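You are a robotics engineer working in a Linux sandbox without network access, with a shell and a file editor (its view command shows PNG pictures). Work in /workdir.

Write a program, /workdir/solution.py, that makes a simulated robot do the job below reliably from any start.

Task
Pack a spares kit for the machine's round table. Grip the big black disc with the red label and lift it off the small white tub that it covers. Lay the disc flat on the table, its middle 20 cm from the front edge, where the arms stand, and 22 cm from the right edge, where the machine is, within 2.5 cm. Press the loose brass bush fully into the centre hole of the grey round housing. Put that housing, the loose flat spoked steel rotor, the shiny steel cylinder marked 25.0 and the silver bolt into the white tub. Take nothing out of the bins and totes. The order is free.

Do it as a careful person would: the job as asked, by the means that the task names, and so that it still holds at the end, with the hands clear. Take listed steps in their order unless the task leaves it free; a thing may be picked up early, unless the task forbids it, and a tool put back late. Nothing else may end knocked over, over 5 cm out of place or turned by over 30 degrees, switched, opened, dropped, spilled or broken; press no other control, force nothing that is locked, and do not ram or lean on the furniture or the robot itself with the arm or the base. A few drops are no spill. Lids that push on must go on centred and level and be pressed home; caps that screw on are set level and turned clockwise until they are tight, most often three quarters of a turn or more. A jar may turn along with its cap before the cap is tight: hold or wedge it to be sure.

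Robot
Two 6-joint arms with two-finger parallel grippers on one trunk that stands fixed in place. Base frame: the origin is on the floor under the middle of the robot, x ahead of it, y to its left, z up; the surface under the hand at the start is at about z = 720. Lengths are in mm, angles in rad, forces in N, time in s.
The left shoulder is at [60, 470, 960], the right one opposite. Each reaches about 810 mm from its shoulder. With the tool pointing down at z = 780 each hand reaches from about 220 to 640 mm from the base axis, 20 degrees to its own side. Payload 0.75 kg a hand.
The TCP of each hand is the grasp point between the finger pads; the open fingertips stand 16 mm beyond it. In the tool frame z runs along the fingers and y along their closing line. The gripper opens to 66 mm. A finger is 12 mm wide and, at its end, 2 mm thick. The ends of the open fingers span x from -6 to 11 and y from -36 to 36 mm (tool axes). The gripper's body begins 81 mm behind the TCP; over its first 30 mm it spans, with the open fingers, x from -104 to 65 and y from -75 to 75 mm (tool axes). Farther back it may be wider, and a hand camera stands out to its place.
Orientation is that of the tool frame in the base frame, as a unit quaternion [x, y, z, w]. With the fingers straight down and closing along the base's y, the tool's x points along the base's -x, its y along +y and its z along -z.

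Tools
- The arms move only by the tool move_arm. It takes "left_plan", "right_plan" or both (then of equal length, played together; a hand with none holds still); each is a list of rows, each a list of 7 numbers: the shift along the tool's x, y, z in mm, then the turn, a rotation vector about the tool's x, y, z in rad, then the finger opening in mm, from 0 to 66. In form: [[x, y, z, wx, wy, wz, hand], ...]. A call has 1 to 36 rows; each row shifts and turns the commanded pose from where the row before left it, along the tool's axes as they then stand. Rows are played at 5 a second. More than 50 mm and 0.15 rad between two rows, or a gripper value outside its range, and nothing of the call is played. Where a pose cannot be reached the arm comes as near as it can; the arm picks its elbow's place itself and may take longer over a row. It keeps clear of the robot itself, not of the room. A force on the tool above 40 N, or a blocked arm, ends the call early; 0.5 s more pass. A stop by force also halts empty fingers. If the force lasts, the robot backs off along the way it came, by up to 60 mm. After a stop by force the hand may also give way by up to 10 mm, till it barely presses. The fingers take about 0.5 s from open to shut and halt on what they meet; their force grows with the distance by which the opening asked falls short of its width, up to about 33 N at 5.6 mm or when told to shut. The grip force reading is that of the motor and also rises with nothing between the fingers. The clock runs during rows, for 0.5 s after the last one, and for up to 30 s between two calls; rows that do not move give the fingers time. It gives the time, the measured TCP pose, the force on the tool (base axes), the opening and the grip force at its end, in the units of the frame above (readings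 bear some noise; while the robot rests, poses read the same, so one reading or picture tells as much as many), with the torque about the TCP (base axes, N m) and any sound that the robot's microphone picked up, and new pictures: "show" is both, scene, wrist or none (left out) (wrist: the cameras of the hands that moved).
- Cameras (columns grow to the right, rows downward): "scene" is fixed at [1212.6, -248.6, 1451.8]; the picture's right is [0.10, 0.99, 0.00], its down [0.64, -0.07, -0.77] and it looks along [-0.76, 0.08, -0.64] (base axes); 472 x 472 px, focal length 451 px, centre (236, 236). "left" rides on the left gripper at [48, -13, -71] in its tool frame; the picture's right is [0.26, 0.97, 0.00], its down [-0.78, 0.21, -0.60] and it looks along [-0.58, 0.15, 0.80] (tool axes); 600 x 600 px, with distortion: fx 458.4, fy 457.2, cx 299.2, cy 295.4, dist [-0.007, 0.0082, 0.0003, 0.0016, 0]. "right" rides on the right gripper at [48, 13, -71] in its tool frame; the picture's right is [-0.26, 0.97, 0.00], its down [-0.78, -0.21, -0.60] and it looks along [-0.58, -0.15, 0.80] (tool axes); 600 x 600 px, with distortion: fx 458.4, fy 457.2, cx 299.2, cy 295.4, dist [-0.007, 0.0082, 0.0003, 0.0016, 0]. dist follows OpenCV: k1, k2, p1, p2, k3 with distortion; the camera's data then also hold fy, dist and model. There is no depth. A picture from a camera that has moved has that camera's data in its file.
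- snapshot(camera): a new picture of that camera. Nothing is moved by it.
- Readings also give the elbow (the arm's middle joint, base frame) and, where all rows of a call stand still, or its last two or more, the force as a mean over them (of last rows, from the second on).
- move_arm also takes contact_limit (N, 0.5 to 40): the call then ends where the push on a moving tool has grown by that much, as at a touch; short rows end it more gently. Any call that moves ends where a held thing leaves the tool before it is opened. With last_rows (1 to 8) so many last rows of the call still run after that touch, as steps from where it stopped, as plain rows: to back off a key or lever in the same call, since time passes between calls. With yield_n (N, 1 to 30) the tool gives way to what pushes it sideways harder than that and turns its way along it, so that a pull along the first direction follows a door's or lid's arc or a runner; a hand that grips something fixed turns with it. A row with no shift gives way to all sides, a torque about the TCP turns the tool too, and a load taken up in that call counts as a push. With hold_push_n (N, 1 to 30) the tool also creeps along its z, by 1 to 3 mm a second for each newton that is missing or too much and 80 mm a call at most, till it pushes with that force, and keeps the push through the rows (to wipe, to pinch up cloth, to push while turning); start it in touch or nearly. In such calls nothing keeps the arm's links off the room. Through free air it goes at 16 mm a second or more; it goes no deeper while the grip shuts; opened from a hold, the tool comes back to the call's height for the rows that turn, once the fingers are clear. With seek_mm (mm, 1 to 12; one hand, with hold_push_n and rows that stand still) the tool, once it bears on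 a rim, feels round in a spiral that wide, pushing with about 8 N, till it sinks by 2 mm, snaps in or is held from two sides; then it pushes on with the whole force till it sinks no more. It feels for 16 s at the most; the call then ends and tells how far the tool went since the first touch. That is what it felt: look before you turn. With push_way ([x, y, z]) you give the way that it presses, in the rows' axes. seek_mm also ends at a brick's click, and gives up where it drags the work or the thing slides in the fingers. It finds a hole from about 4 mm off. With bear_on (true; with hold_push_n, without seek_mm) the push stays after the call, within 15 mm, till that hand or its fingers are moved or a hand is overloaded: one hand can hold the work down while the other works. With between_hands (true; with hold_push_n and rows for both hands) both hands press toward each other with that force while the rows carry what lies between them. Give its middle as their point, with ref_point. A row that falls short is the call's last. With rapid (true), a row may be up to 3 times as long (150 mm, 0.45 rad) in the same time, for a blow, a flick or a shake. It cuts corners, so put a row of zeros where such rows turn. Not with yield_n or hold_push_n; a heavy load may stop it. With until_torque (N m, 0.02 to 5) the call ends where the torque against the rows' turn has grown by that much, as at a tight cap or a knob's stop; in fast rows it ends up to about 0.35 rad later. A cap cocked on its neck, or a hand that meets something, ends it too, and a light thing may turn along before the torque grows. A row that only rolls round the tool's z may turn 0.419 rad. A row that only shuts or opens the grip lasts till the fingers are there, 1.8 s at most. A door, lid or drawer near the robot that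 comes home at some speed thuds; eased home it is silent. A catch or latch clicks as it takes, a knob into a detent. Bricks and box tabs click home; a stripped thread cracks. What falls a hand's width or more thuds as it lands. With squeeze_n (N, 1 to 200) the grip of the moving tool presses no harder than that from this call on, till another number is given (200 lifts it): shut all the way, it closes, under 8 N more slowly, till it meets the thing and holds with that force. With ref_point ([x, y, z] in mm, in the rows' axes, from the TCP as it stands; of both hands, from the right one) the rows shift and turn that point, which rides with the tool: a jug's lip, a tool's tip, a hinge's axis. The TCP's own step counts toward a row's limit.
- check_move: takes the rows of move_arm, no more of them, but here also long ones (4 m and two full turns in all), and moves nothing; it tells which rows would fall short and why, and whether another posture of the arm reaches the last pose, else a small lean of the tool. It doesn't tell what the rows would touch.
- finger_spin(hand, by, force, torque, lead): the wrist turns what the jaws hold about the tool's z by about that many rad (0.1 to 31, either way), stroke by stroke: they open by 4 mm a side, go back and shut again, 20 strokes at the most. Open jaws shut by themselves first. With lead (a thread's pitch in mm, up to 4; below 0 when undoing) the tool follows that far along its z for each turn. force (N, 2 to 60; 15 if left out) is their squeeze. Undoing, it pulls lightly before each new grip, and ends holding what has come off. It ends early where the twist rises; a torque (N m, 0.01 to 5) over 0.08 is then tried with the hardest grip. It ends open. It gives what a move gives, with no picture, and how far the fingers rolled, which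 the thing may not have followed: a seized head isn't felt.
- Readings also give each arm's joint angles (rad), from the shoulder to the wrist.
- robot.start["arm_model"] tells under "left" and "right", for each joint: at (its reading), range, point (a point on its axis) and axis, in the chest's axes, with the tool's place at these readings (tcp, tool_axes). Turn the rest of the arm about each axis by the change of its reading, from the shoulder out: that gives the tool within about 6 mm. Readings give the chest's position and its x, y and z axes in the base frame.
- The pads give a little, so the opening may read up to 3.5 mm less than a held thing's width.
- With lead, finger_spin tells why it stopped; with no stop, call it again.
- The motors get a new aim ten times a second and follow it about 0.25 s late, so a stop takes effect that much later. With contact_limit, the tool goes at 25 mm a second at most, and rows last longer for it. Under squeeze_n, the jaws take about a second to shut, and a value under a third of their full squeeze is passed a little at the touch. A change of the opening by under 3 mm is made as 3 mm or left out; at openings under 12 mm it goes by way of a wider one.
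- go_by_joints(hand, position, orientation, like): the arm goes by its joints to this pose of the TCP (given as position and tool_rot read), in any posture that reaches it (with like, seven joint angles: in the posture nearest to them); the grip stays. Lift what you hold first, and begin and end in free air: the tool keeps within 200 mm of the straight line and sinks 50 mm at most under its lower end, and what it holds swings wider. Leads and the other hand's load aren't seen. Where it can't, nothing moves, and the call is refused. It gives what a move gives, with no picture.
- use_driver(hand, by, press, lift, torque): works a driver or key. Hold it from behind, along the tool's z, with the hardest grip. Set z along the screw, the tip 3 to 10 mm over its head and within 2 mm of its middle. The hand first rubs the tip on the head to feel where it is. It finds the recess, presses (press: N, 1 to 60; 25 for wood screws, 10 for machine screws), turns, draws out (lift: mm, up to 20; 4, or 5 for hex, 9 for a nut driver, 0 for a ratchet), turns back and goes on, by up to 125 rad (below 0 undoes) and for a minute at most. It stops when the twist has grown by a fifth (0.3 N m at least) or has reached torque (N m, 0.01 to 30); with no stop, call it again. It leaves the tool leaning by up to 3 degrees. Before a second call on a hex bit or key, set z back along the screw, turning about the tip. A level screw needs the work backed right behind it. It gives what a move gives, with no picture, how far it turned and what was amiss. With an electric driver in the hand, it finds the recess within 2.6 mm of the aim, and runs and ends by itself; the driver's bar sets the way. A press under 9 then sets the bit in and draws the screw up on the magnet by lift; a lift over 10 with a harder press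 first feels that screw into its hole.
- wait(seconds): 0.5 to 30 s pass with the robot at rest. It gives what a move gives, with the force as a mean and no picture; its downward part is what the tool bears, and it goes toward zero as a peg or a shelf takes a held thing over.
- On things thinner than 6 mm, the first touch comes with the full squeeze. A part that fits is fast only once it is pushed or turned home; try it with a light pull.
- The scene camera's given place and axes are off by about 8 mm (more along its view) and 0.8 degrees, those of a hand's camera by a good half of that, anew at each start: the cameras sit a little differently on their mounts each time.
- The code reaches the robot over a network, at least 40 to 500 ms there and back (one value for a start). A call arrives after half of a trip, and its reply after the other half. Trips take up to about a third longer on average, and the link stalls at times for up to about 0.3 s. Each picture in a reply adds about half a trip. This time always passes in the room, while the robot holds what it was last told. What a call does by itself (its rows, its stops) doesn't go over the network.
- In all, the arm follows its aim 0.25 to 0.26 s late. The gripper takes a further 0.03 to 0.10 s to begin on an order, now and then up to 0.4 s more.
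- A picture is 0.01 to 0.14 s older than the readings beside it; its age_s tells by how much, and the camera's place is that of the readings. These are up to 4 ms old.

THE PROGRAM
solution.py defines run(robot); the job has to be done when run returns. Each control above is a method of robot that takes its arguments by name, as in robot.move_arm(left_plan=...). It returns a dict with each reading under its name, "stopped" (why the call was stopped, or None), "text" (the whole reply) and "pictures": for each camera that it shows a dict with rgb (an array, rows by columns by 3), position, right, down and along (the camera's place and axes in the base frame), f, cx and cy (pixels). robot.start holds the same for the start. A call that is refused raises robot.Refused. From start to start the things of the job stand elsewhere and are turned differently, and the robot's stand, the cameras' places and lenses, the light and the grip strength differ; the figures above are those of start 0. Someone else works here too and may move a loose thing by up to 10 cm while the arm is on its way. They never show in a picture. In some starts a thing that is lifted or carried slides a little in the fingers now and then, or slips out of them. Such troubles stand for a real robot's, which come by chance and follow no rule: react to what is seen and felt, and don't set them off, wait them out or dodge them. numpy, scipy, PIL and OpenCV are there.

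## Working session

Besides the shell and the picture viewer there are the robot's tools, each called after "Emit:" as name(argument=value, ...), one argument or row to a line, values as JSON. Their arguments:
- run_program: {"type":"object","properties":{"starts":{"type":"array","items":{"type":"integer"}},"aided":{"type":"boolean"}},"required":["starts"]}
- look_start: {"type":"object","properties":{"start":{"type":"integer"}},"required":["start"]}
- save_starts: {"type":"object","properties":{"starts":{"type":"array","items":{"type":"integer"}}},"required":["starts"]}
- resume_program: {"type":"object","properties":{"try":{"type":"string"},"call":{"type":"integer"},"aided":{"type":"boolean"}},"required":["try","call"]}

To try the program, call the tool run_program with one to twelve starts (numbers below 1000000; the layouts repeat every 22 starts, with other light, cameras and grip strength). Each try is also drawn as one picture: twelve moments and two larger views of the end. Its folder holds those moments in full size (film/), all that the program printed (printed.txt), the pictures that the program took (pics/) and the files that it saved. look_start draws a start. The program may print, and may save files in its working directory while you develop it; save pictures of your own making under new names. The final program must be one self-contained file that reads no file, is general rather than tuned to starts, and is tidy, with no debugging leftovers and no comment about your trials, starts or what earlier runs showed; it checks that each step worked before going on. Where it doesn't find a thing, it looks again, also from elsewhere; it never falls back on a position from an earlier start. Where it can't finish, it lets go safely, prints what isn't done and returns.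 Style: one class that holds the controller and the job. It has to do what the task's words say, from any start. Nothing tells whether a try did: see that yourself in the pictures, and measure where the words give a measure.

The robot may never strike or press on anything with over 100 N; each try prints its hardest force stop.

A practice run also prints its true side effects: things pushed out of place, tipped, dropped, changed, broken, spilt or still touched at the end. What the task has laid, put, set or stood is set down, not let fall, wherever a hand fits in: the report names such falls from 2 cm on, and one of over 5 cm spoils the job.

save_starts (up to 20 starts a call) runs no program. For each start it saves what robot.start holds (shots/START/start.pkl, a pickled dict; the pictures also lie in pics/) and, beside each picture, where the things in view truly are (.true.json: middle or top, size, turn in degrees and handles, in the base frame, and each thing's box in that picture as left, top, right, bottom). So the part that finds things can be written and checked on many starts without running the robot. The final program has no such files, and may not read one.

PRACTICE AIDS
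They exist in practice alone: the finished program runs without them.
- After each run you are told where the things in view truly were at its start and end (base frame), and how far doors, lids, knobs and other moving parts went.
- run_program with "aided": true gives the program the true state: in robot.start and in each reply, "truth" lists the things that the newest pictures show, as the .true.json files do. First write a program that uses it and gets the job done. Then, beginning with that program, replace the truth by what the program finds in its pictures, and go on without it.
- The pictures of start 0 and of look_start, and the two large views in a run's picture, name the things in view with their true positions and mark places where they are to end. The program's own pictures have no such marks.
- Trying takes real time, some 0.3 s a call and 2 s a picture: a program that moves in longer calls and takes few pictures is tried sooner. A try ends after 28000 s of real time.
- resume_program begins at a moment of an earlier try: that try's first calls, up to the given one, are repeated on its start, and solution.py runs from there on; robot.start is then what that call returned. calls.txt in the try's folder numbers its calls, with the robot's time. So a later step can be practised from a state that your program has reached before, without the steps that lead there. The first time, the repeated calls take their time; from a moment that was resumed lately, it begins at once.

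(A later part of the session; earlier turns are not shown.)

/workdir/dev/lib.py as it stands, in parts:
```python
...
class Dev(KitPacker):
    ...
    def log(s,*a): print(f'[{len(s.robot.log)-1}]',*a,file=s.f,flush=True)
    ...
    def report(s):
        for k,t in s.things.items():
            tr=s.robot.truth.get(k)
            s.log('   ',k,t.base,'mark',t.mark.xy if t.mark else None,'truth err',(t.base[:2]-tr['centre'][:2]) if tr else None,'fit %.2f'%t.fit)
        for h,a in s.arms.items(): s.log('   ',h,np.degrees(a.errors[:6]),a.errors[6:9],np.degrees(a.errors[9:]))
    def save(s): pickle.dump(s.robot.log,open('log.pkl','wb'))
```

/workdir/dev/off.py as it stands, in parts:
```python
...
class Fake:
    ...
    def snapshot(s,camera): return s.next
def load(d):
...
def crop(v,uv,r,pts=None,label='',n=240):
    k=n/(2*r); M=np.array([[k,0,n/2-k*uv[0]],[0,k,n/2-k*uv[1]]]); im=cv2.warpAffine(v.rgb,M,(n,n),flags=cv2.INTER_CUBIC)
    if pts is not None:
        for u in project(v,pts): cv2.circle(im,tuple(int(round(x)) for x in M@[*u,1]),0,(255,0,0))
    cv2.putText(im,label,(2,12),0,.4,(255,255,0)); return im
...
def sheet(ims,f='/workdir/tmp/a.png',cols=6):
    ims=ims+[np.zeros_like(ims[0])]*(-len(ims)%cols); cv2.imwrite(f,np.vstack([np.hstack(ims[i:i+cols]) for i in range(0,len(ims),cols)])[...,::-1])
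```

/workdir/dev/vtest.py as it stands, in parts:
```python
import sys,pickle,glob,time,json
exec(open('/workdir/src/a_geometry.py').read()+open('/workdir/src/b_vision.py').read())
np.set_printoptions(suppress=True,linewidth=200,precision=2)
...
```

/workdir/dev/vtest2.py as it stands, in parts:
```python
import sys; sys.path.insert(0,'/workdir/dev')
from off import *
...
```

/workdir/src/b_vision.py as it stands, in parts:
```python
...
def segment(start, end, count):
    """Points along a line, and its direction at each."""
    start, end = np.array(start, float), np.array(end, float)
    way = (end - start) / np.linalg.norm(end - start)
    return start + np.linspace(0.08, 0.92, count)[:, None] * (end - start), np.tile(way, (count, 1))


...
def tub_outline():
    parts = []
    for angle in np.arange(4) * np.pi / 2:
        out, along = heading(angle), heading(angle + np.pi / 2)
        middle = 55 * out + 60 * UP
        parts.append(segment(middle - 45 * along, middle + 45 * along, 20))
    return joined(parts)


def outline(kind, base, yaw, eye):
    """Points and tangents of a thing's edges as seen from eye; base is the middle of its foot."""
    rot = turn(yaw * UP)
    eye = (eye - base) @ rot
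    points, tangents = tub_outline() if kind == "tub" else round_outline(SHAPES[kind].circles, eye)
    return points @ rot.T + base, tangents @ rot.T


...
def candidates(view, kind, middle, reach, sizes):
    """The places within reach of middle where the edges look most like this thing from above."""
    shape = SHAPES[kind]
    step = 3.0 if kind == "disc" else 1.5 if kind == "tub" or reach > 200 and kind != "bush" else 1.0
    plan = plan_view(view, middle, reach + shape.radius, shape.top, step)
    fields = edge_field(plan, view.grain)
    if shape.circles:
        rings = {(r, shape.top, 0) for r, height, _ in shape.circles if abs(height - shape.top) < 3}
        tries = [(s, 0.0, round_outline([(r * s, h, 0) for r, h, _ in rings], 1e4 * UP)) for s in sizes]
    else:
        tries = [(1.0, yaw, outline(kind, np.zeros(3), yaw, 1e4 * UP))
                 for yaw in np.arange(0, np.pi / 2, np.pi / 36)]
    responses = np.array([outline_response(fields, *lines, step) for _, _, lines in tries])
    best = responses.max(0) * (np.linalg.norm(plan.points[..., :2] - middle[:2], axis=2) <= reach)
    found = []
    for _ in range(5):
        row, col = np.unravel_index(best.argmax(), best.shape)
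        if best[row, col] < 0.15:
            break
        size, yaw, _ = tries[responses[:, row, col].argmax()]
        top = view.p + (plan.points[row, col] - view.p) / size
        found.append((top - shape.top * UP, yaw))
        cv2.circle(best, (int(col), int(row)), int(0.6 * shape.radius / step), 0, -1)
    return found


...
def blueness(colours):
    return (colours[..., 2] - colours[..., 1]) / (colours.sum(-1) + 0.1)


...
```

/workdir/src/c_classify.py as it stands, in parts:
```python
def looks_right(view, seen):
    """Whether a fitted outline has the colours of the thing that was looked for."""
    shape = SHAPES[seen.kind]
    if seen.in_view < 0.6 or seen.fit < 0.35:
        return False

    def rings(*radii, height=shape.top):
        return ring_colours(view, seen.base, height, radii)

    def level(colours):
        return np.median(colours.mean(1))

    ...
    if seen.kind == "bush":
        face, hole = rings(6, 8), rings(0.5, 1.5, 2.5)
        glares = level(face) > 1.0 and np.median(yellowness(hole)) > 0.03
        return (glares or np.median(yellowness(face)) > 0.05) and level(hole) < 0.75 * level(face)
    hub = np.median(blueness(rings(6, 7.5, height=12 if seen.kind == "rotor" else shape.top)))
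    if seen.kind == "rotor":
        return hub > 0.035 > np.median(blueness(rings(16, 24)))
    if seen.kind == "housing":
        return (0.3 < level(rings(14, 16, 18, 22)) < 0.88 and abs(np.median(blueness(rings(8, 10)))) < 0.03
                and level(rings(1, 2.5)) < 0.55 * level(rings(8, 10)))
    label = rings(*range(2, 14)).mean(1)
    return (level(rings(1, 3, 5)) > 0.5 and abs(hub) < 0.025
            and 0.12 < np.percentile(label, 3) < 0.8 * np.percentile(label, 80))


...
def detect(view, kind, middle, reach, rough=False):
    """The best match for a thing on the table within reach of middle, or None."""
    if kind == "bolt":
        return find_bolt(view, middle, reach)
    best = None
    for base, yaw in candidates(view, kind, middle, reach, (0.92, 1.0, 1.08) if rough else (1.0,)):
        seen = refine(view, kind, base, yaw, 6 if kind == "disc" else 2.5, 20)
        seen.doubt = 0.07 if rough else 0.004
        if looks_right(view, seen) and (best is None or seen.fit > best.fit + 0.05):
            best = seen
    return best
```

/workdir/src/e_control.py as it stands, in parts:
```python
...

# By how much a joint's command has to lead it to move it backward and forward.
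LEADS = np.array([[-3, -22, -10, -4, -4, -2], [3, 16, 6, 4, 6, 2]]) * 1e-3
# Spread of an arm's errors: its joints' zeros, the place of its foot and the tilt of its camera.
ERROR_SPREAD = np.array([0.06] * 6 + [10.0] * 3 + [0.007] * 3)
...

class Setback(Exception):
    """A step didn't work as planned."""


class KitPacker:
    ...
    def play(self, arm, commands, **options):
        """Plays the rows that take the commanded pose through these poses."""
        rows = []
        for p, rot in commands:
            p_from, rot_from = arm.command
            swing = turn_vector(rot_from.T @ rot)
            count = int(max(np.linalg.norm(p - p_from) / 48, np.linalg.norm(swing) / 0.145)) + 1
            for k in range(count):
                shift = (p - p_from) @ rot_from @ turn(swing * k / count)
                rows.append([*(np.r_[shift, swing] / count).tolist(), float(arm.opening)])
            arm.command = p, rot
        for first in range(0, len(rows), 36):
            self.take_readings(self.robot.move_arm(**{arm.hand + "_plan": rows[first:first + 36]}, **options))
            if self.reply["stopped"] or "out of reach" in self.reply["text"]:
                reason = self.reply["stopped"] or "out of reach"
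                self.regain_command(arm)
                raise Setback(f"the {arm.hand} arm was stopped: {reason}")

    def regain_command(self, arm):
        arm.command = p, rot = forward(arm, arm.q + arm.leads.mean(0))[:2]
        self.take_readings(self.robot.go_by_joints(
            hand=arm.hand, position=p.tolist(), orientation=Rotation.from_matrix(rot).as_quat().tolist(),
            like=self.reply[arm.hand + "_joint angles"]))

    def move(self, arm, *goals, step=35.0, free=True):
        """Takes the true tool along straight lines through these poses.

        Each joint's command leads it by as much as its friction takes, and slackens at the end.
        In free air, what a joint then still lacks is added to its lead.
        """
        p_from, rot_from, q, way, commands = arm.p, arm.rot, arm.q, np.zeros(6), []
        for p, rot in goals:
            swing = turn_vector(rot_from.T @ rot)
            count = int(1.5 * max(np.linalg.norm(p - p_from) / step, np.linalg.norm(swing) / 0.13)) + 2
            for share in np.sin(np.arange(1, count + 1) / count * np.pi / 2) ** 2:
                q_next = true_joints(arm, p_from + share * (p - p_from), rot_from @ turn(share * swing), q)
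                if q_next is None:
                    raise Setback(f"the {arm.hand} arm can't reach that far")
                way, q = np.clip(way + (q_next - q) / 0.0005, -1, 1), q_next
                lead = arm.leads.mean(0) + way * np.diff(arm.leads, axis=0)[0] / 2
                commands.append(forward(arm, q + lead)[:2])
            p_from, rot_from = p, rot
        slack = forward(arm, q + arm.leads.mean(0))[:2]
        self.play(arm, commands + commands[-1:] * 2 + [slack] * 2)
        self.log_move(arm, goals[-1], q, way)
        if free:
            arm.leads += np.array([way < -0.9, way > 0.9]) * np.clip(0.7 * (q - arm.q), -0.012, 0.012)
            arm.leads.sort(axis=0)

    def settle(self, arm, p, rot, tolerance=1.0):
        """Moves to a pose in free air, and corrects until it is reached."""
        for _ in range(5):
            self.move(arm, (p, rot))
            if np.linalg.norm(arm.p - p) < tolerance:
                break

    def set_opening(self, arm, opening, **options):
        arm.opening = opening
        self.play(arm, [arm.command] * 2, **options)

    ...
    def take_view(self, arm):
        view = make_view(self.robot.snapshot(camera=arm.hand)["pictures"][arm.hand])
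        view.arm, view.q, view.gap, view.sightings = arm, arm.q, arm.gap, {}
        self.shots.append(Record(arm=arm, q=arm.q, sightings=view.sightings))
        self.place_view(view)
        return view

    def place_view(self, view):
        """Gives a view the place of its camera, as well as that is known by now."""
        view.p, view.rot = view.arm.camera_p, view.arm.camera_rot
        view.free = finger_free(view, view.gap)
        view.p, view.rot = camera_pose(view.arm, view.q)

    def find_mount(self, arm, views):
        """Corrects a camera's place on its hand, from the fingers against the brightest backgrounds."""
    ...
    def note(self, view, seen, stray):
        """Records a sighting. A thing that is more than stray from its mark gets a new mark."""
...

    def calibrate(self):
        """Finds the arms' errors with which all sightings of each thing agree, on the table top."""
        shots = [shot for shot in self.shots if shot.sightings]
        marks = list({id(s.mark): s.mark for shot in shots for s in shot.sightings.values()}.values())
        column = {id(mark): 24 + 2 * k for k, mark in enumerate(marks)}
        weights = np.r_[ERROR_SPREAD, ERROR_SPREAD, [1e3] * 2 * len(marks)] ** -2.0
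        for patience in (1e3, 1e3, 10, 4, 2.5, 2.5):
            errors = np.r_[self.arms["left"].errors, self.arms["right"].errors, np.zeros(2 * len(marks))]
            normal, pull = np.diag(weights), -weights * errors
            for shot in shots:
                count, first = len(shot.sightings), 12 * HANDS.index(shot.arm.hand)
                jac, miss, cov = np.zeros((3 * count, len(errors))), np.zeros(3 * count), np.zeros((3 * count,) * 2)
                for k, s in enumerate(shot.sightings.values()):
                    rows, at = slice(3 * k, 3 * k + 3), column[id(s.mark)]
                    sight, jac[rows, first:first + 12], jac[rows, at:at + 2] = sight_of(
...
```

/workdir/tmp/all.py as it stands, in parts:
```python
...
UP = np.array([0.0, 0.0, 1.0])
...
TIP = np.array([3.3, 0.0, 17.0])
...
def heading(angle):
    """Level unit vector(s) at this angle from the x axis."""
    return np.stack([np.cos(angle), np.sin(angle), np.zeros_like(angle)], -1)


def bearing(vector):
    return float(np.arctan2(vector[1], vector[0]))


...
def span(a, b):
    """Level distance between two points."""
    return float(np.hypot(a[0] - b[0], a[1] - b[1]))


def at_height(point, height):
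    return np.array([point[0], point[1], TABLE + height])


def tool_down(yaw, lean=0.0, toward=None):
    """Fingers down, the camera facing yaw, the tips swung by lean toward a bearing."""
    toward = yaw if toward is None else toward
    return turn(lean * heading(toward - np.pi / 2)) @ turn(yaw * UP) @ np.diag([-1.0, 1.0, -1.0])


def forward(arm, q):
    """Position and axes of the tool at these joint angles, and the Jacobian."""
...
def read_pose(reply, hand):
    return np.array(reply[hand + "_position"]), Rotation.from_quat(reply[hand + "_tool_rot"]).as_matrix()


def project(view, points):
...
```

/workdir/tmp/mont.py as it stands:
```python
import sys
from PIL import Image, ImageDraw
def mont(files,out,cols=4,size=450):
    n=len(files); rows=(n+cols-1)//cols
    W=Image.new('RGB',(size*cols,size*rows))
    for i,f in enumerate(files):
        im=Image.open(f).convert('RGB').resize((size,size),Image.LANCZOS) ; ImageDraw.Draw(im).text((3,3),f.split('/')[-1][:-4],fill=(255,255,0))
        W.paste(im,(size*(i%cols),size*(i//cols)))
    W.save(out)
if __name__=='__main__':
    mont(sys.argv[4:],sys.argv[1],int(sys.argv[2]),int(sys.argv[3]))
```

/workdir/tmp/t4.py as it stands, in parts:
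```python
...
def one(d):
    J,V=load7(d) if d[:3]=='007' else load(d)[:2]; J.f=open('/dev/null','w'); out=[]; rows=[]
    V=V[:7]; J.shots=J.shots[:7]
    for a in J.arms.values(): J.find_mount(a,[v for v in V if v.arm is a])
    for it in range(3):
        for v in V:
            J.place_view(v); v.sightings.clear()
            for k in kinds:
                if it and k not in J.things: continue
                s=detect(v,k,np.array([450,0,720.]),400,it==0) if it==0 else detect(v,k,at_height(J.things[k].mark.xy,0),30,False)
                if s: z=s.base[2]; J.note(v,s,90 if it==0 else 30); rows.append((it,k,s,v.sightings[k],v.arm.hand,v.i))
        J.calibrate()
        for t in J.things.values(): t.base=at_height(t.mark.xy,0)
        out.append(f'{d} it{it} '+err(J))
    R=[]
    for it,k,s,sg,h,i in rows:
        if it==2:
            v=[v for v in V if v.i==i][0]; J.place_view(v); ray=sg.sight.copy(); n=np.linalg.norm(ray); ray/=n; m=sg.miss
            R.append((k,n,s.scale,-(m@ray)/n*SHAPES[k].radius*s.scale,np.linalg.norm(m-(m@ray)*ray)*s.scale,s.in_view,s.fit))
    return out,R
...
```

View /workdir/tmp/a.png

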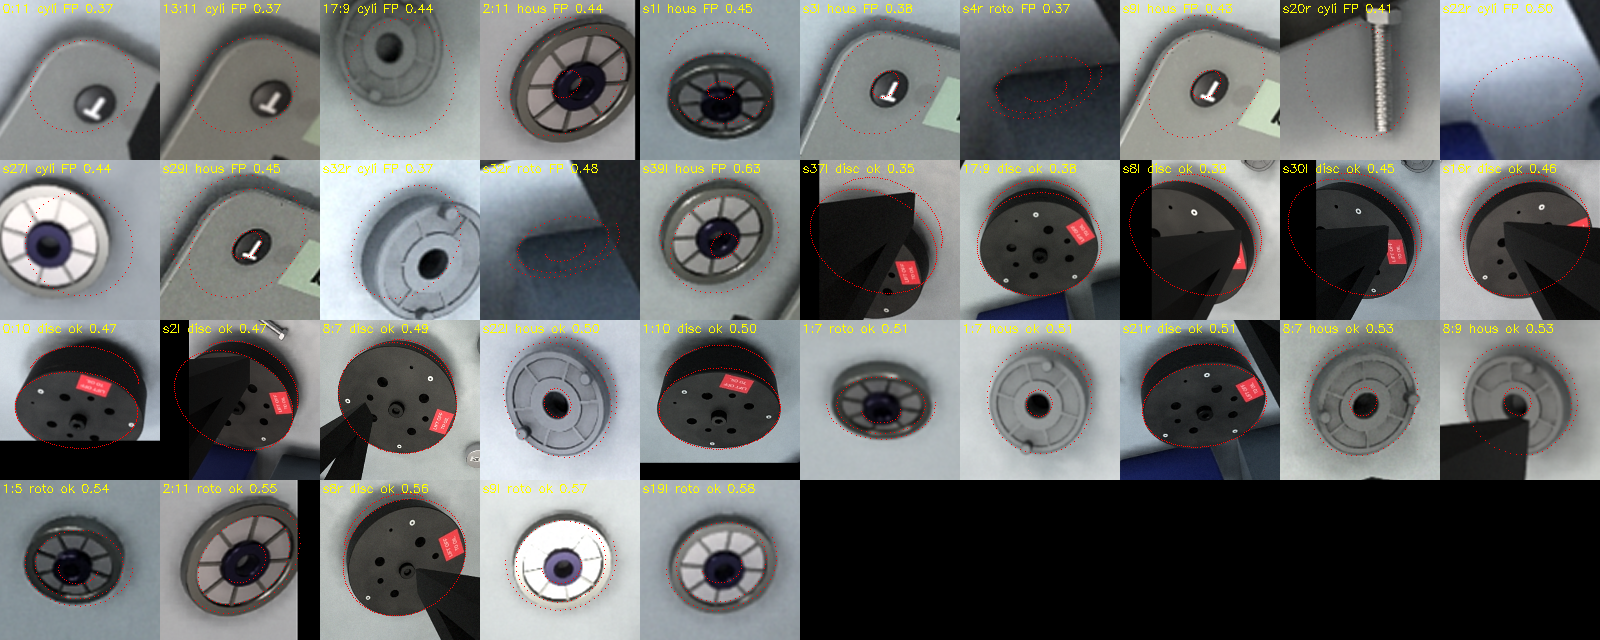

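```bash
cd /workdir; python3 - <<'E'
s=open('/workdir/src/b_vision.py').read()
s=s.replace('''        size, yaw, _ = tries[responses[:, row, col].argmax()]
        top = view.p + (plan.points[row, col] - view.p) / size
        found.append((top - shape.top * UP, yaw))
''','''        yaw = tries[responses[:, row, col].argmax()][1]
        found += [(view.p + (plan.points[row, col] - view.p) / size - shape.top * UP, yaw) for size in sizes]
''')
open('/workdir/src/b_vision.py','w').write(s)
s=open('/workdir/src/c_classify.py').read()
s=s.replace("seen.fit < 0.35","seen.fit < 0.55").replace("(0.92, 1.0, 1.08) if rough else (1.0,)","(0.9, 0.95, 1.0, 1.05, 1.1) if rough else (1.0,)")
s=s.replace("abs(np.median(blueness(rings(8, 10)))) < 0.03","np.percentile(blueness(rings(8, 10, 12)), 85) < 0.035")
s=s.replace("seen.fit > best.fit + 0.05","seen.fit > best.fit + 0.02").replace("0.07 if rough","0.04 if rough")
open('/workdir/src/c_classify.py','w').write(s)
s=open('/workdir/src/e_control.py').read()
s=s.replace("def calibrate(self):","def calibrate(self, rough=False):").replace("for patience in (1e3, 1e3, 10, 4, 2.5, 2.5):","for patience in (100, 30, 10, 5, 3, 2.5) if rough else (4, 3, 2.5):")
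open('/workdir/src/e_control.py','w').write(s)
E
sed -i 's/J.calibrate()/J.calibrate(it==0)/' tmp/t4.py
time python3 dev/vtest2.py disc housing bush cylinder rotor; python3 tmp/t4.py
```

```text
[(('ok', 'bush'), 60), (('ok', 'cylinder'), 63), (('ok', 'disc'), 25), (('ok', 'housing'), 39), (('ok', 'rotor'), 55)]
disc ok [0.56 0.57 0.58 0.61 0.63 0.65 0.65 0.65 0.67 0.7  0.7  0.72 0.72 0.74]
disc fp []
housing ok [0.68 0.72 0.74 0.76 0.76 0.79 0.8  0.82 0.83 0.84 0.85 0.85 0.85 0.85]
housing fp []
bush ok [0.78 0.81 0.82 0.82 0.85 0.86 0.86 0.88 0.88 0.88 0.88 0.9  0.91 0.91]
bush fp []
cylinder ok [0.71 0.71 0.76 0.85 0.86 0.86 0.86 0.88 0.88 0.88 0.9  0.9  0.9  0.9 ]
cylinder fp []
rotor ok [0.6  0.61 0.64 0.64 0.64 0.65 0.66 0.67 0.68 0.68 0.69 0.69 0.69 0.69]
rotor fp []
007_start0 it0 n5 shift [-3.2  3.1] scale -0.1% rot 0.5 res 1.7
007_start0 it1 n5 shift [-8.5 -4.1] scale -0.2% rot -0.3 res 1.9
007_start0 it2 n5 shift [2.9 4.9] scale 0.9% rot 0.9 res 0.3
007_start1 it0 n5 shift [12.7 -8.9] scale 0.2% rot -1.5 res 3.7
007_start1 it1 n5 shift [ 9.4 -6.7] scale 0.6% rot -0.9 res 0.7
007_start1 it2 n5 shift [ 9.8 -7.1] scale 0.7% rot -1.0 res 0.8
007_start2 it0 n5 shift [7.4 1.1] scale 0.5% rot 0.1 res 1.1
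007_start2 it1 n5 shift [ 7.3 -1. ] scale 0.6% rot -0.1 res 0.3
007_start2 it2 n5 shift [ 6.5 -0.5] scale 0.7% rot 0.0 res 0.7
007_start8 it0 n5 shift [11.3 -1.6] scale 0.7% rot 0.3 res 0.4
007_start8 it1 n5 shift [0.9 7.4] scale 0.4% rot 0.7 res 1.7
007_start8 it2 n5 shift [21.   2.9] scale 1.0% rot 0.7 res 0.7
007_start13 it0 n5 shift [-3.4 -4. ] scale 0.8% rot -0.9 res 0.7
007_start13 it1 n5 shift [ 1.1 -1.7] scale 0.6% rot -0.3 res 0.6
007_start13 it2 n5 shift [ 1.5 -1.5] scale 0.7% rot -0.2 res 0.6
007_start17 it0 n5 shift [10.  -1.4] scale 0.0% rot -0.8 res 1.8
007_start17 it1 n5 shift [ 7.2 -3.1] scale 0.4% rot -0.6 res 2.7
007_start17 it2 n5 shift [ 7.7 -3.5] scale 0.2% rot -0.7 res 2.8
008_start0 it0 n5 shift [-7.4  3.3] scale -0.1% rot 0.4 res 1.3
008_start0 it1 n5 shift [1.1 6.6] scale 0.8% rot 1.1 res 0.3
008_start0 it2 n5 shift [3.6 5.2] scale 0.6% rot 0.8 res 0.5
009_start0 it0 n5 shift [-10.  -3.] scale -0.5% rot -1.4 res 3.5
009_start0 it1 n5 shift [3.2 4.2] scale 1.5% rot 0.2 res 2.8
009_start0 it2 n5 shift [3.4 3.3] scale 1.3% rot -0.0 res 2.4
disc 23 range err px: med -0.16 mad 0.29 max 0.82 lat px med 0.60 max 2.15
housing 20 range err px: med 0.14 mad 0.15 max 0.60 lat px med 0.56 max 1.19
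bush 27 range err px: med -0.07 mad 0.27 max 0.81 lat px med 0.38 max 1.30
cylinder 31 range err px: med -0.13 mad 0.52 max 0.76 lat px med 0.60 max 17.14
rotor 23 range err px: med 0.03 mad 0.21 max 0.52 lat px med 0.73 max 1.15
real	1m35.542s
user	3m1.919s
sys	0m6.634s
```

```bash
cd /workdir; python3 - <<'E'
s=open('/workdir/src/e_control.py').read()
s=s.replace('''# By how much a joint's command has to lead it to move it backward and forward.
LEADS = np.array([[-3, -22, -10, -4, -4, -2], [3, 16, 6, 4, 6, 2]]) * 1e-3
''','''# By how much a joint's command has to lead it to move it backward and forward: a fixed part,
# and a part per mm of the level lever from the joint to the tool.
LEADS = np.outer([-1, 1], [2.3, 0, 0, 2.7, 3.8, 2.5]) * 1e-3
LEVER_LEADS = np.array([[0, -85, -45, 0, 0, 0], [0, -8, 0, 0, 0, 0]]) * 1e-6
''')
s=s.replace('''            if self.reply["stopped"] or "out of reach" in self.reply["text"]:
                reason = self.reply["stopped"] or "out of reach"
                self.regain_command(arm)
                raise Setback(f"the {arm.hand} arm was stopped: {reason}")
''','''            if self.reply["stopped"]:
                arm.command = read_pose(self.reply, arm.hand)
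                raise Setback(f"the {arm.hand} arm was {self.reply['stopped']}")
''')
s=s.replace("arm.command = p, rot = forward(arm, arm.q + arm.leads.mean(0))[:2]","arm.command = p, rot = led_pose(arm, arm.q, 0)")
s=s.replace('''                lead = arm.leads.mean(0) + way * np.diff(arm.leads, axis=0)[0] / 2
                commands.append(forward(arm, q + lead)[:2])
''','''                commands.append(led_pose(arm, q, way))
''').replace('''        slack = forward(arm, q + arm.leads.mean(0))[:2]
        self.play(arm, commands + commands[-1:] * 2 + [slack] * 2)
''','''        self.play(arm, commands + commands[-1:] * 2 + [led_pose(arm, q, 0)] * 2)
''').replace('''np.clip(0.7 * (q - arm.q), -0.012, 0.012)
            arm.leads.sort(axis=0)
''','''np.clip(0.5 * (q - arm.q), -0.01, 0.01)
''')
s=s.replace('''class Setback(Exception):''','''def led_pose(arm, q, way):
    """The command that brings the joints to q; way is -1 to 1 as each moves backward or forward."""
    back, forth = arm.leads + LEVER_LEADS * np.abs(forward(arm, q)[2][2])
    return forward(arm, q + (back + forth) / 2 + way * np.maximum(forth - back, 0) / 2)[:2]


class Setback(Exception):''')
open('/workdir/src/e_control.py','w').write(s)
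E
cat > solution.py <<'E'
import sys; sys.path.insert(0,'/workdir/dev')
from lib import *
def run(robot):
    J=Dev(robot)
    try: go(J)
    finally: J.save()
def go(J):
    L,R=J.arms['left'],J.arms['right']
    def cam(arm,c,yaw,lean):
        rot=tool_down(np.radians(yaw),np.radians(lean)); J.move(arm,(np.array(c)-rot@arm.camera_p,rot)); return J.take_view(arm)
    for a in (L,R): J.regain_command(a)
    J.move(L,(np.array([280,380,1000.]),tool_down(-0.2)))
    V=[cam(R,[300,-450,1120],0,-25),cam(R,[280,-220,1120],10,-20),cam(R,[300,-120,1060],50,-10)]
    J.move(R,(np.array([280,-380,1000.]),tool_down(0.2)))
    V+=[cam(L,[280,80,1100],-30,-15),cam(L,[300,120,1020],10,0),cam(L,[380,230,1060],-70,-10),cam(L,[260,260,1120],-10,-20)]
    for a in (L,R): J.find_mount(a,[v for v in V if v.arm is a])
    kinds=['disc','housing','bush','cylinder','rotor']
    for rough in (True,False):
        for v in V:
            J.place_view(v); v.sightings.clear()
            for k in kinds:
                s=detect(v,k,np.array([450,0,720.]),400,True) if rough else detect(v,k,at_height(J.things[k].mark.xy,0),30)
                if s: J.note(v,s,90 if rough else 30)
        J.calibrate(rough)
        for t in J.things.values(): t.base=at_height(t.mark.xy,0)
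    J.report()
    d=J.things['disc']; yaw=bearing(d.base-R.shoulder); r=span(d.base,R.shoulder); lean=np.arcsin(max(0,(r-540)/200))
    rot=tool_down(yaw,lean)
    def pose(h,back=0): return J.things['disc'].base+(72+5*np.sin(lean)+h)*UP-rot@TIP-back*heading(yaw),rot
    for h,b in ((150,70),(70,20)):
        J.move(R,pose(h,b)); v=J.take_view(R); s=detect(v,'disc',d.base,30)
        if s: J.log(h,s.base,s.fit,s.in_view); J.note(v,s,10); J.calibrate(); s.base=at_height(s.mark.xy,0)
        J.report()
    J.set_opening(R,45)
    J.settle(R,*pose(25),tolerance=2); J.take_view(R); J.move(R,pose(0),step=8); J.take_view(R)
    J.set_opening(R,0); J.log('gap',R.gap,J.reply['right_gripper_force'],J.reply['text']); leads=R.leads.copy()
    J.move(R,pose(60),step=12); J.settle(R,*pose(60),tolerance=2); J.take_view(R); J.robot.snapshot(camera='scene')
    goal=np.array([520,-380,720.]); rot=tool_down(bearing(goal-R.shoulder),lean)
    def gp(h): return goal+(47+5*np.sin(lean)+h)*UP-rot@TIP,rot
    J.move(R,gp(85),step=25); J.settle(R,*gp(15),tolerance=2); J.robot.snapshot(camera='scene'); J.move(R,gp(-3),step=6,free=False)
    J.log((R.leads-leads)*1000)
    J.set_opening(R,45); R.leads=leads; J.move(R,gp(120)); J.set_opening(R,66); J.robot.snapshot(camera='scene')
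    tub=d.base
    for dist,y,l in ((330,yaw,-0.1),(220,yaw,0.),(200,yaw-0.6,-0.3),(170,yaw,0.4),(250,yaw+0.5,0.2)):
        rot=tool_down(y,l); ray=R.camera_rot@np.array([0,-0.3,1])/1.044
        p=tub+40*UP-rot@(R.camera_p+dist*ray)
        try: J.move(R,(p,rot)); J.take_view(R)
        except Setback as e: J.log(e)
E
```

```text
(no output)
```

Emit:
run_program(
  starts=[0],
  aided=true,
)

```text
start 0: the program ran to its end; ended at 104 s after 50 calls; force stops 0; side effects: none; picture: runs/011_start0/film.png
truly, at the start (base frame, mm): disc middle [540.0, -162.0, 773.0], turned -90.0 degrees; tall housing middle [369.0, -25.0, 735.0], turned -38.0 degrees; rotor middle [528.0, 176.0, 726.0], turned -58.0 degrees; weighing tub middle [540.0, -162.0, 750.0], turned -90.0 degrees; setting master middle [475.0, 62.0, 732.0], turned -155.0 degrees; bolt middle [365.0, -327.0, 729.0], turned 2.0 degrees; brass bush middle [430.0, -2.0, 726.0], turned -90.0 degrees; parts scale tare button middle [394.0, 263.0, 739.0], slid to -0.0 (shut 0.0, open 2.0); parts scale middle [480.0, 318.0, 729.0], turned -90.0 degrees
truly, at the end (base frame, mm): disc middle [517.0, -385.0, 748.0], turned -112.0 degrees; stores table top [520.0, -150.0, 720.0], turned -90.0 degrees; tall housing middle [369.0, -25.0, 735.0], turned -38.0 degrees; rotor middle [528.0, 176.0, 726.0], turned -58.0 degrees; weighing tub middle [584.0, -116.0, 750.0], turned -90.0 degrees; setting master middle [475.0, 62.0, 732.0], turned -155.0 degrees; bolt middle [365.0, -327.0, 729.0], turned 2.0 degrees; brass bush middle [430.0, -2.0, 726.0], turned -90.0 degrees; parts scale tare button middle [394.0, 263.0, 739.0], slid to -0.0 (shut 0.0, open 2.0); parts scale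 middle [480.0, 318.0, 729.0], turned -90.0 degrees; rotor middle [918.0, -190.0, 730.0], turned -65.0 degrees; rotor middle [918.0, -250.0, 730.0], turned -40.0 degrees
truly, parts that move: parts scale tare button slides from 0 (shut) to 2 (open) mm: -0 at the start, -0 to -0 on the way, -0 at the end
```

```bash
cd /workdir; cat runs/011_start0/out.txt | cut -c1-200 | grep -v '^left_\|^chest'; ls runs/011_start0/pics | grep png
```

```text
[3]   mv l t 6.0 to [ 280.  380. 1000.] err [ 0.1 -0.6  1. ] way [-1 -1  1  1  1 -1] eq [ 1.  -1.3 -2.3  1.4  1.2  2.4] F [2.5, -2.0, 1.6] el 2.16 gap 65.9
[4]   mv r t 9.5 to [ 314. -463. 1035.] err [-1.3 -0.1  0.2] way [-1  1 -1 -1  1 -1] eq [-1.3 -4.8  4.7  1.5 -0.6 -1.2] F [-6.4, -0.8, -3.4] el 1.79 gap 65.9
[6]   mv r t 13.5 to [ 303. -229. 1037.] err [ 0.8  0.1 -1.8] way [ 1  1 -1  1  1  1] eq [-1.7  5.3  0.   0.8 -1.   1.5] F [0.1, -1.2, -0.7] el 1.51 gap 65.9
[8]   mv r t 17.1 to [ 333. -102.  982.] err [ 0.9  0.8 -0.6] way [ 1  1 -1 -1 -1 -1] eq [-0.2  3.7 -4.3 -1.1 -0.9  1.8] F [6.6, 9.6, 3.5] el 1.14 gap 65.9
[10]   mv r t 21.5 to [ 280. -380. 1000.] err [ 0.6  0.5 -0.3] way [-1 -1  1  1  0 -1] eq [-0.1  1.1  0.2  1.4 -3.7 -2.7] F [2.9, 0.9, -2.2] el 2.16 gap 65.9
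[11]   mv l t 25.9 to [ 309.   77. 1019.] err [ 0.9  1.3 -1. ] way [ 1  1 -1  1  1  1] eq [-3.3  0.5  3.3  0.2  0.8 -0.1] F [-1.8, 2.9, -1.9] el 0.88 gap 65.9
[13]   mv l t 29.5 to [344. 140. 949.] err [ 0.6  1.1 -0.9] way [-1 -1  1 -1 -1  1] eq [-1.   2.4 -0.4 -3.6  2.9 -2.3] F [-3.9, 5.2, -5.0] el 1.54 gap 65.9
[15]   mv l t 34.7 to [403. 202. 982.] err [ 1.3  0.  -0.5] way [-1  1 -1 -1  1 -1] eq [-1.7  3.2 -3.4 -0.6 -0.9 -5.5] F [8.6, -6.6, 3.5] el 1.31 gap 65.9
[17]   mv l t 39.1 to [ 282.  269. 1037.] err [ 0.7  0.2 -0.5] way [-1 -1  1  1  1  1] eq [-1.4  4.9 -3.3 -0.6  3.5  4.4] F [7.1, -5.5, 2.4] el 1.68 gap 65.9
[18] mount left namespace(shift=array([ 0.77,  4.85, -0.96]), merit=np.float64(0.9666666666666667))
[18] mount right namespace(shift=array([ 2.81,  2.07, -4.58]), merit=np.float64(0.6666666666666666))
[18]     disc [ 543.74 -158.63  720.  ] mark [ 543.74 -158.63] truth err [3.74 3.37] fit 0.67
[18]     housing [369.25 -22.16 720.  ] mark [369.25 -22.16] truth err [0.25 2.84] fit 0.76
[18]     bush [430.48   1.96 720.  ] mark [430.48   1.96] truth err [0.48 3.96] fit 0.97
[18]     cylinder [474.68  67.35 720.  ] mark [474.68  67.35] truth err [-0.32  5.35] fit 1.00
[18]     rotor [525.9  184.02 720.  ] mark [525.9  184.02] truth err [-2.1   8.02] fit 0.76
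[18]     left [-2.21 -1.14  0.71  4.06  2.81  1.45] [ 1.86  2.96 -0.65] [ 0.03 -0.08 -0.02]
[18]     right [ 1.4   0.41 -1.01 -1.03 -0.04  1.45] [-1.86 -2.96  2.9 ] [-0.05 -0.05  0.02]
[19]   mv r t 55.0 to [ 485. -196.  960.] err [-0.9 -0.3  0.9] way [ 1  1 -1  1  1 -1] eq [-0.8 -1.9 -0.5  3.6  5.5 -0.9] F [-8.3, -6.2, -4.3] el 1.34 gap 65.9
[20] 150 [ 540.53 -157.88  720.7 ] 0.9747899159663865 0.616580310880829
[20]     disc [ 540.75 -157.6   720.  ] mark [ 540.75 -157.6 ] truth err [0.75 4.4 ] fit 0.97
[20]     housing [369.25 -22.16 720.  ] mark [367.17 -21.35] truth err [0.25 2.84] fit 0.76
[20]     bush [430.48   1.96 720.  ] mark [428.32   2.56] truth err [0.48 3.96] fit 0.97
[20]     cylinder [474.68  67.35 720.  ] mark [472.71  67.67] truth err [-0.32  5.35] fit 1.00
[20]     rotor [525.9  184.02 720.  ] mark [524.21 184.37] truth err [-2.1   8.02] fit 0.76
[20]     left [-2.02 -1.04  0.81  4.04  2.74  1.47] [1.62 3.96 0.32] [ 0.01 -0.11 -0.02]
[20]     right [ 1.12  0.44 -1.18 -0.34  0.11  1.31] [-1.62 -3.96  2.09] [-0.   -0.04  0.02]
[21]   mv r t 58.0 to [ 524. -168.  880.] err [ 1.   0.2 -0.2] way [ 1  1 -1 -1 -1  1] eq [ 0.3  5.  -8.7 -2.9  5.2  4.9] F [2.8, 1.5, -0.6] el 1.20 gap 65.9
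[22]     disc [ 540.75 -157.6   720.  ] mark [ 540.75 -157.6 ] truth err [0.75 4.4 ] fit 0.97
[22]     housing [369.25 -22.16 720.  ] mark [367.17 -21.35] truth err [0.25 2.84] fit 0.76
[22]     bush [430.48   1.96 720.  ] mark [428.32   2.56] truth err [0.48 3.96] fit 0.97
[22]     cylinder [474.68  67.35 720.  ] mark [472.71  67.67] truth err [-0.32  5.35] fit 1.00
[22]     rotor [525.9  184.02 720.  ] mark [524.21 184.37] truth err [-2.1   8.02] fit 0.76
[22]     left [-2.02 -1.04  0.81  4.04  2.74  1.47] [1.62 3.96 0.32] [ 0.01 -0.11 -0.02]
[22]     right [ 1.12  0.44 -1.18 -0.34  0.11  1.31] [-1.62 -3.96  2.09] [-0.   -0.04  0.02]
[24]   mv r t 61.6 to [ 541. -157.  835.] err [-0.3  0.6 -0.8] way [-1  1 -1 -1 -1 -1] eq [ 1.3  2.2 -1.5 -0.7  0.3  3. ] F [0.9, 0.5, -0.6] el 1.11 gap 44.9
[26]   mv r t 64.5 to [ 541. -157.  810.] err [-0.3 -0.3  1.4] way [-1  1  1  1 -1 -1] eq [ 0.6 -2.8  0.3 -2.5  4.1  0.9] F [-11.4, -7.4, -1.4] el 1.13 gap 44.9
[28] gap 22.5 33.0 t: 65.9
right_position: [543.1, -164.0, 807.5]
right_tool_rot: [-0.282, 0.956, 0.024, 0.08]
right_contact_force: [-5.2, -3.4, -0.2]
right_mean force: [-5.17, -3.09, -0.31]
right_wrist_torque: [0.2, -0.03, -0.02]
right_finger_gap: 22.5
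right_gripper_force: 33.0
right_joint angles: [0.564, 0.829, 0.0, 1.131, 0.005, 1.014, -0.014]
right_elbow: [281.2, -330.0, 1119.2]
right joints allow a turn about the tool's z of: [2.967, -2.967]
[29]   mv r t 69.1 to [ 541. -157.  870.] err [ -3.4  -2.7 -13.8] way [-1 -1 -1  1  1 -1] eq [-0.4 19.2  8.3 -1.1  0.8 -1.5] F [6.3, 5.4, -7.5] el 1.07 gap 22.5
[30]   mv r t 70.9 to [ 541. -157.  870.] err [-0.8  0.1 -7.6] way [ 1 -1 -1  1 -1  1] eq [ 0.2 14.  -1.2  2.4 -2.2 -0.8] F [2.3, 1.4, -7.5] el 1.07 gap 22.5
[31]   mv r t 72.7 to [ 541. -157.  870.] err [-1.2 -0.8 -7. ] way [ 0 -1  1 -1  1  1] eq [ 0.2 13.8 -3.4 -0.6  5.2  0.3] F [8.7, 6.6, -6.5] el 1.07 gap 22.5
[32]   mv r t 74.7 to [ 541. -157.  870.] err [-3.  -1.3 -1.6] way [ 0 -1  1  1 -1 -1] eq [ 0.4 -4.8 13.4  1.6  0.1  1.7] F [-8.1, -5.0, -7.9] el 1.07 gap 22.5
[33]   mv r t 76.6 to [ 541. -157.  870.] err [-1.8 -1.1 -6.8] way [-1  1 -1 -1  0 -1] eq [ 0.3 10.9  1.2 -0.7  3.6  1. ] F [-0.4, 0.5, -8.0] el 1.07 gap 22.5
[34]   mv r t 78.5 to [ 541. -157.  870.] err [-0.1 -0.1 -0.6] way [-1 -1 -1  1 -1 -1] eq [ 0.   2.3 -2.8 -0.1  3.3  1.9] F [0.7, 1.3, -8.3] el 1.07 gap 22.5
[37]   mv r t 83.2 to [ 520. -380.  870.] err [2.  2.1 3.3] way [-1 -1  1  1 -1 -1] eq [ 2.5 -4.  -4.4  2.6 -2.6 -6.6] F [8.3, 2.0, -4.4] el 1.69 gap 22.5
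[38]   mv r t 85.6 to [ 520. -380.  800.] err [-0.5  0.6  0.3] way [-1  1  1 -1 -1  1] eq [ 0.7 -0.2 -1.4  2.7  4.8 -3.4] F [4.3, 1.8, -6.8] el 1.74 gap 22.5
[40]   mv r t 88.4 to [ 520. -380.  782.] err [1.9 0.2 4. ] way [-1  1  1 -1 -1  1] eq [ 1.1 -8.1 -0.3 -6.  -2.   7.1] F [2.7, -1.0, -4.2] el 1.75 gap 22.5
[40] [[ -1.47 -20.22  -2.8   -0.71  -1.78   2.6 ]
 [  0.    -5.34  -2.12  -2.76  -3.     1.97]]
[42]   mv r t 92.9 to [ 520. -380.  905.] err [-0.6 -0.1 -1.4] way [-1 -1 -1  1  1 -1] eq [ 0.7 -0.3  5.5 -2.  -5.9  0.7] F [1.9, 0.1, -1.5] el 1.64 gap 45.5
[44] the right arm can't reach that far
[45]   mv r t 97.9 to [ 524. -167.  892.] err [-1.4 -0.7 -0.1] way [ 1  1 -1  1  1 -1] eq [-0.8 -2.5  5.   2.9  2.9 -2.1] F [-8.7, -5.4, -2.2] el 0.88 gap 65.9
[46] the right arm can't reach that far
[47]   mv r t 100.7 to [ 513. -179.  836.] err [1.5 1.  2. ] way [-1 -1  1 -1 -1 -1] eq [-0.6 -0.9 -4.   3.6 -1.8 -7. ] F [-0.3, -1.0, -2.7] el 1.60 gap 65.9
[49]   mv r t 104.0 to [ 509. -210.  910.] err [-0.3  0.6 -0.7] way [-1  1 -1  1  1 -1] eq [ 1.5  3.  -3.2 -1.   3.4  0.7] F [1.9, 1.1, -0.6] el 1.36 gap 65.9
000_left.png
000_right.png
000_scene.png
006_right.png
009_right.png
011_right.png
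015_left.png
018_left.png
021_left.png
023_left.png
026_right.png
028_right.png
032_right.png
034_right.png
044_right.png
045_scene.png
049_scene.png
055_scene.png
057_right.png
060_right.png
062_right.png
```

```bash
cd /workdir; P=runs/011_start0/pics; python3 tmp/mont.py tmp/a.png 3 520 $P/028_right.png $P/034_right.png $P/045_scene.png $P/057_right.png $P/060_right.png $P/062_right.png
```

```text
(no output)
```

View /workdir/tmp/a.png

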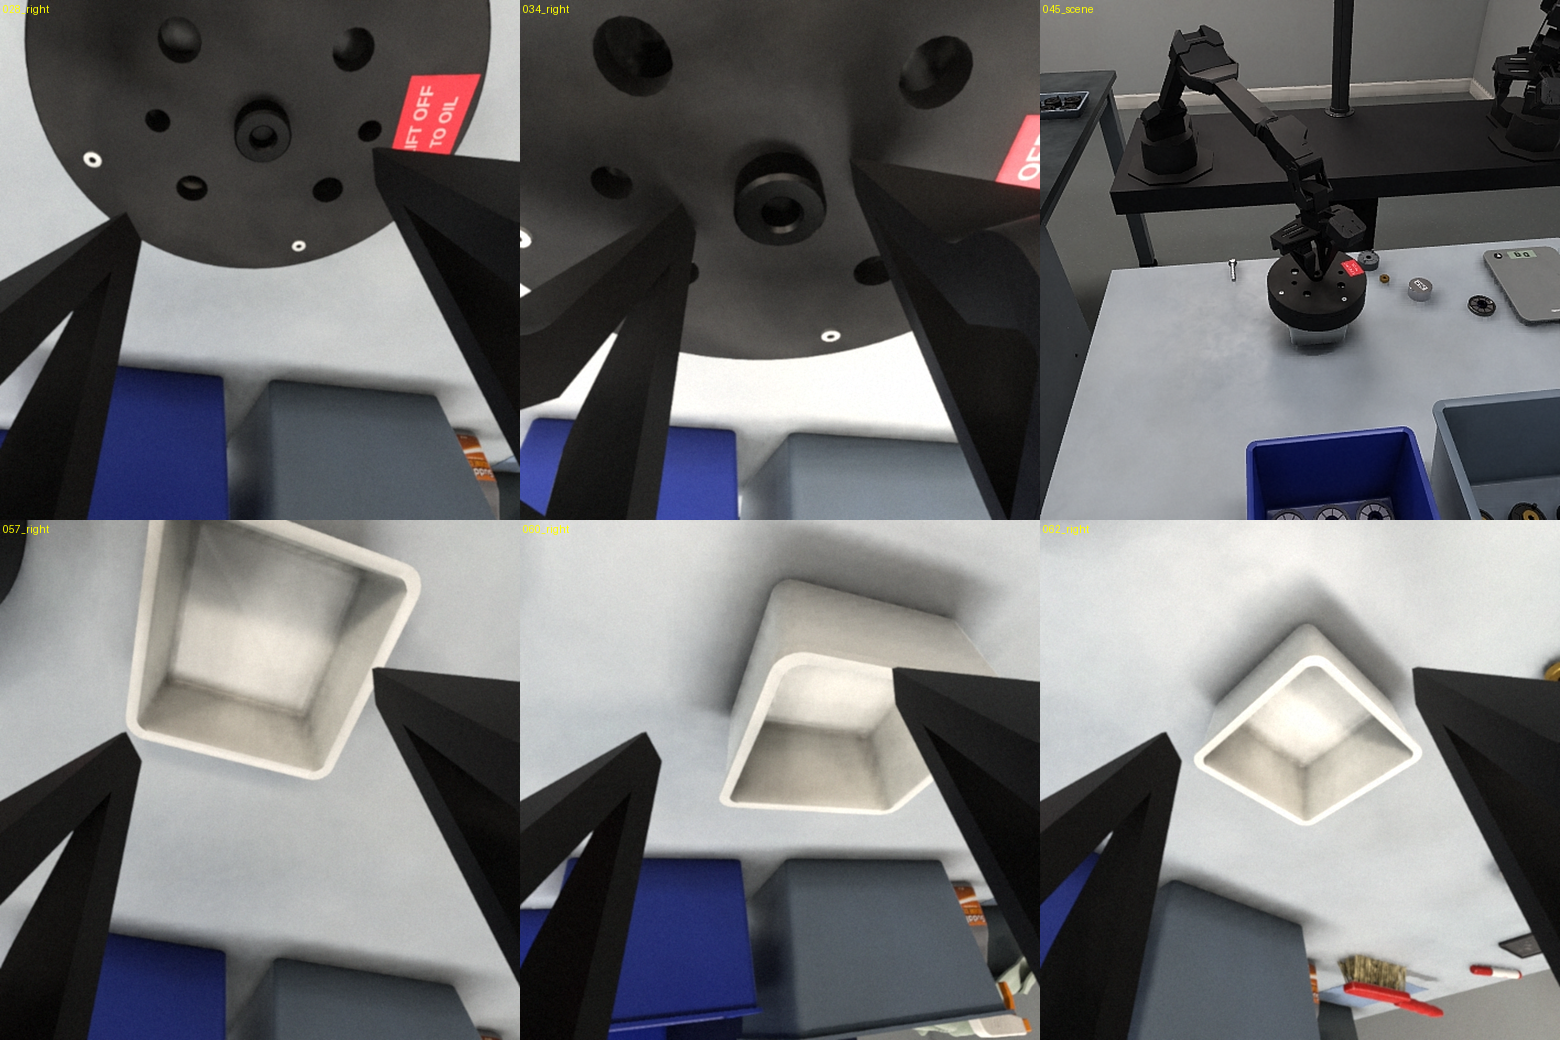

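```bash
cd /workdir; python3 - <<'E'
s=open('/workdir/src/b_vision.py').read()
s=s.replace('''        middle = 55 * out + 60 * UP
        parts.append(segment(middle - 45 * along, middle + 45 * along, 20))
''','''        for half in (55, 51):
            middle = half * out + 60 * UP
            parts.append(segment(middle - 52 * along, middle + 52 * along, 16))
''')
open('/workdir/src/b_vision.py','w').write(s)
E
cat > tmp/t6.py <<'E'
import sys; sys.path.insert(0,'/workdir/dev')
from off import *
J,V,L=load('011_start0')
J.arms['right'].errors[:]=np.r_[np.radians([1.12,0.44,-1.18,-0.34,0.11,1.31]),-1.62,-3.96,2.09,0,0,0]; J.arms['right'].camera_p+=[2.81,2.07,-4.58]
ims=[]
for v in V[-3:]:
    J.place_view(v); s=detect(v,'tub',np.array([540,-160,720.]),130); print(s)
    pts=[outline('tub',s.base,s.yaw,v.p)[0]]
    for half,h in ((51,4),(55,0)):
        pts.append(s.base+np.array([half*heading(a+s.yaw)+t*heading(a+s.yaw+np.pi/2)+h*UP for a in np.arange(4)*np.pi/2 for t in np.linspace(-half,half,25)]))
    ims.append(crop(v,project(v,s.base+35*UP),85*s.scale,np.vstack(pts),'',640))
sheet(ims,cols=3)
E
python3 tmp/t6.py
```

```text
namespace(kind='tub', base=array([ 539.35, -159.23,  719.46]), yaw=np.float64(0.021207133355336), cov=array([[ 0.02,  0.  , -0.02],
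       [ 0.  ,  0.01, -0.  ],
       [-0.02, -0.  ,  0.06]]), in_view=np.float64(0.9375), fit=np.float64(0.5583333333333333), scale=np.float64(2.3747684742485844), doubt=0.004)
NoneTraceback (most recent call last):
  File "/workdir/tmp/t6.py", line 8, in <module>
    pts=[outline('tub',s.base,s.yaw,v.p)[0]]
                       ^^^^^^
AttributeError: 'NoneType' object has no attribute 'base'
```

View /workdir/tmp/a.png

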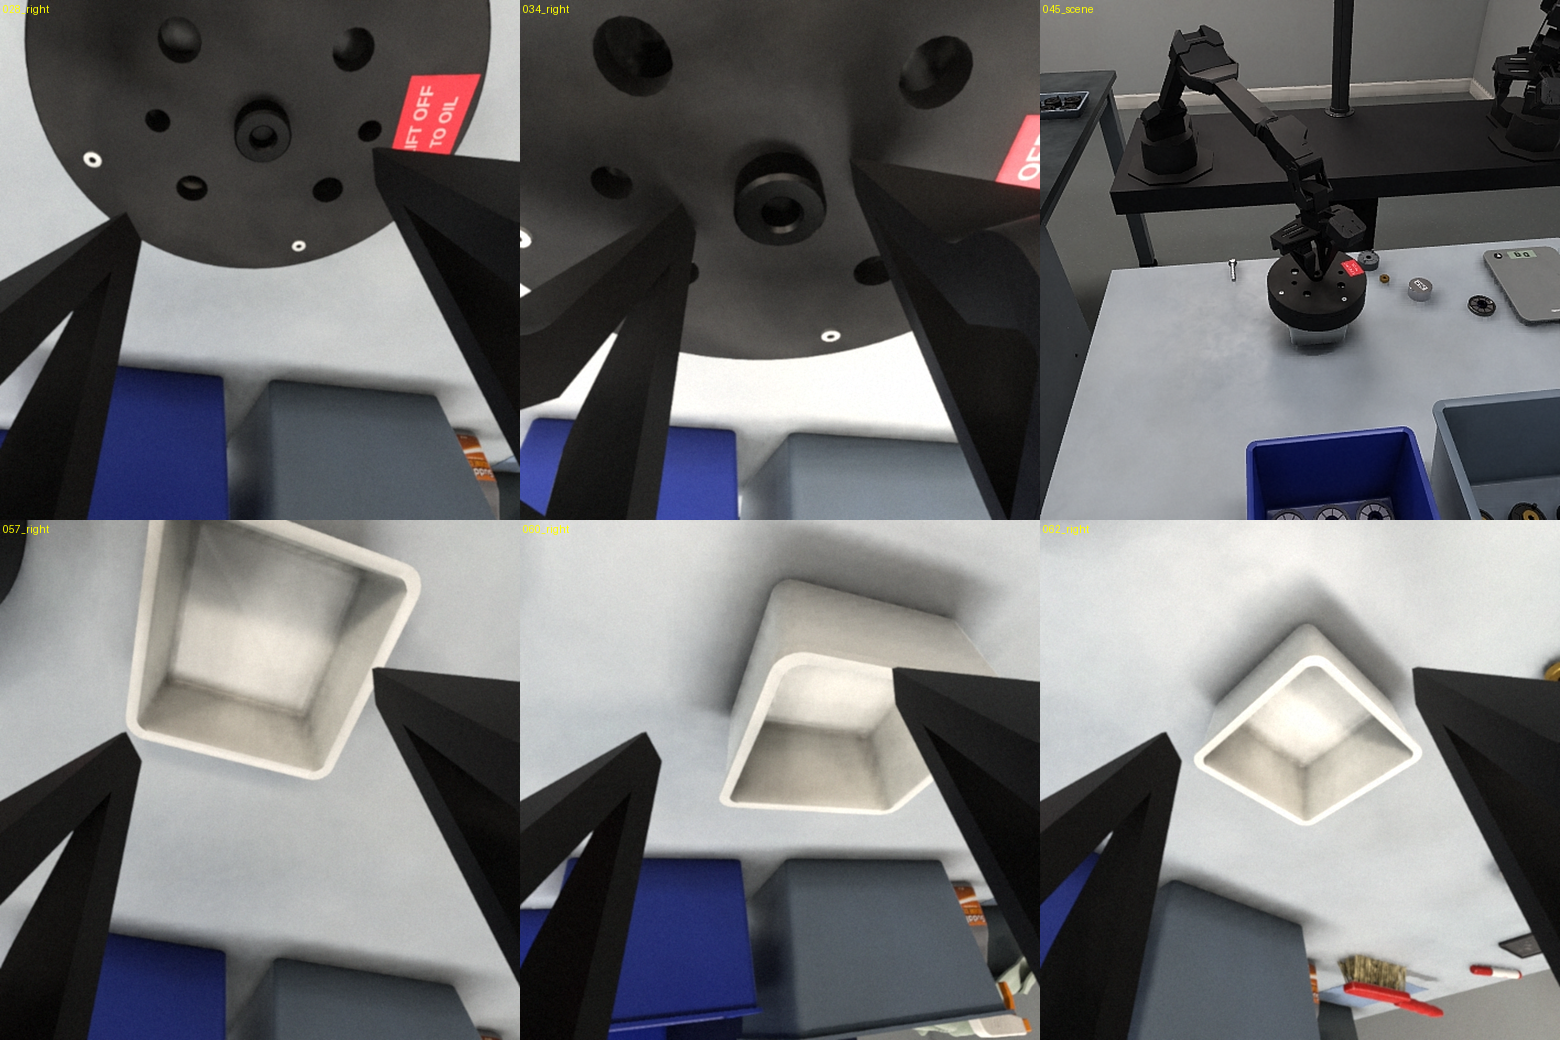

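```bash
cd /workdir; sed -i "s/s=detect(v,'tub',np.array(\[540,-160,720.\]),130); print(s)/s=refine(v,'tub',np.array([540,-159,720.] if v is V[-3] else [584,-113,720.]),0.02,3,20); print(s.base,s.yaw,s.fit)/; s/,640))/,500))/" tmp/t6.py; python3 tmp/t6.py
```

```text
[ 539.47 -159.23  719.34] 0.02204750621042169 0.5583333333333333
[ 581.35 -114.84  723.17] 0.02173029909326969 0.42391304347826086
[ 584.85 -110.9   720.89] 0.0208178641636656 0.5234375
```

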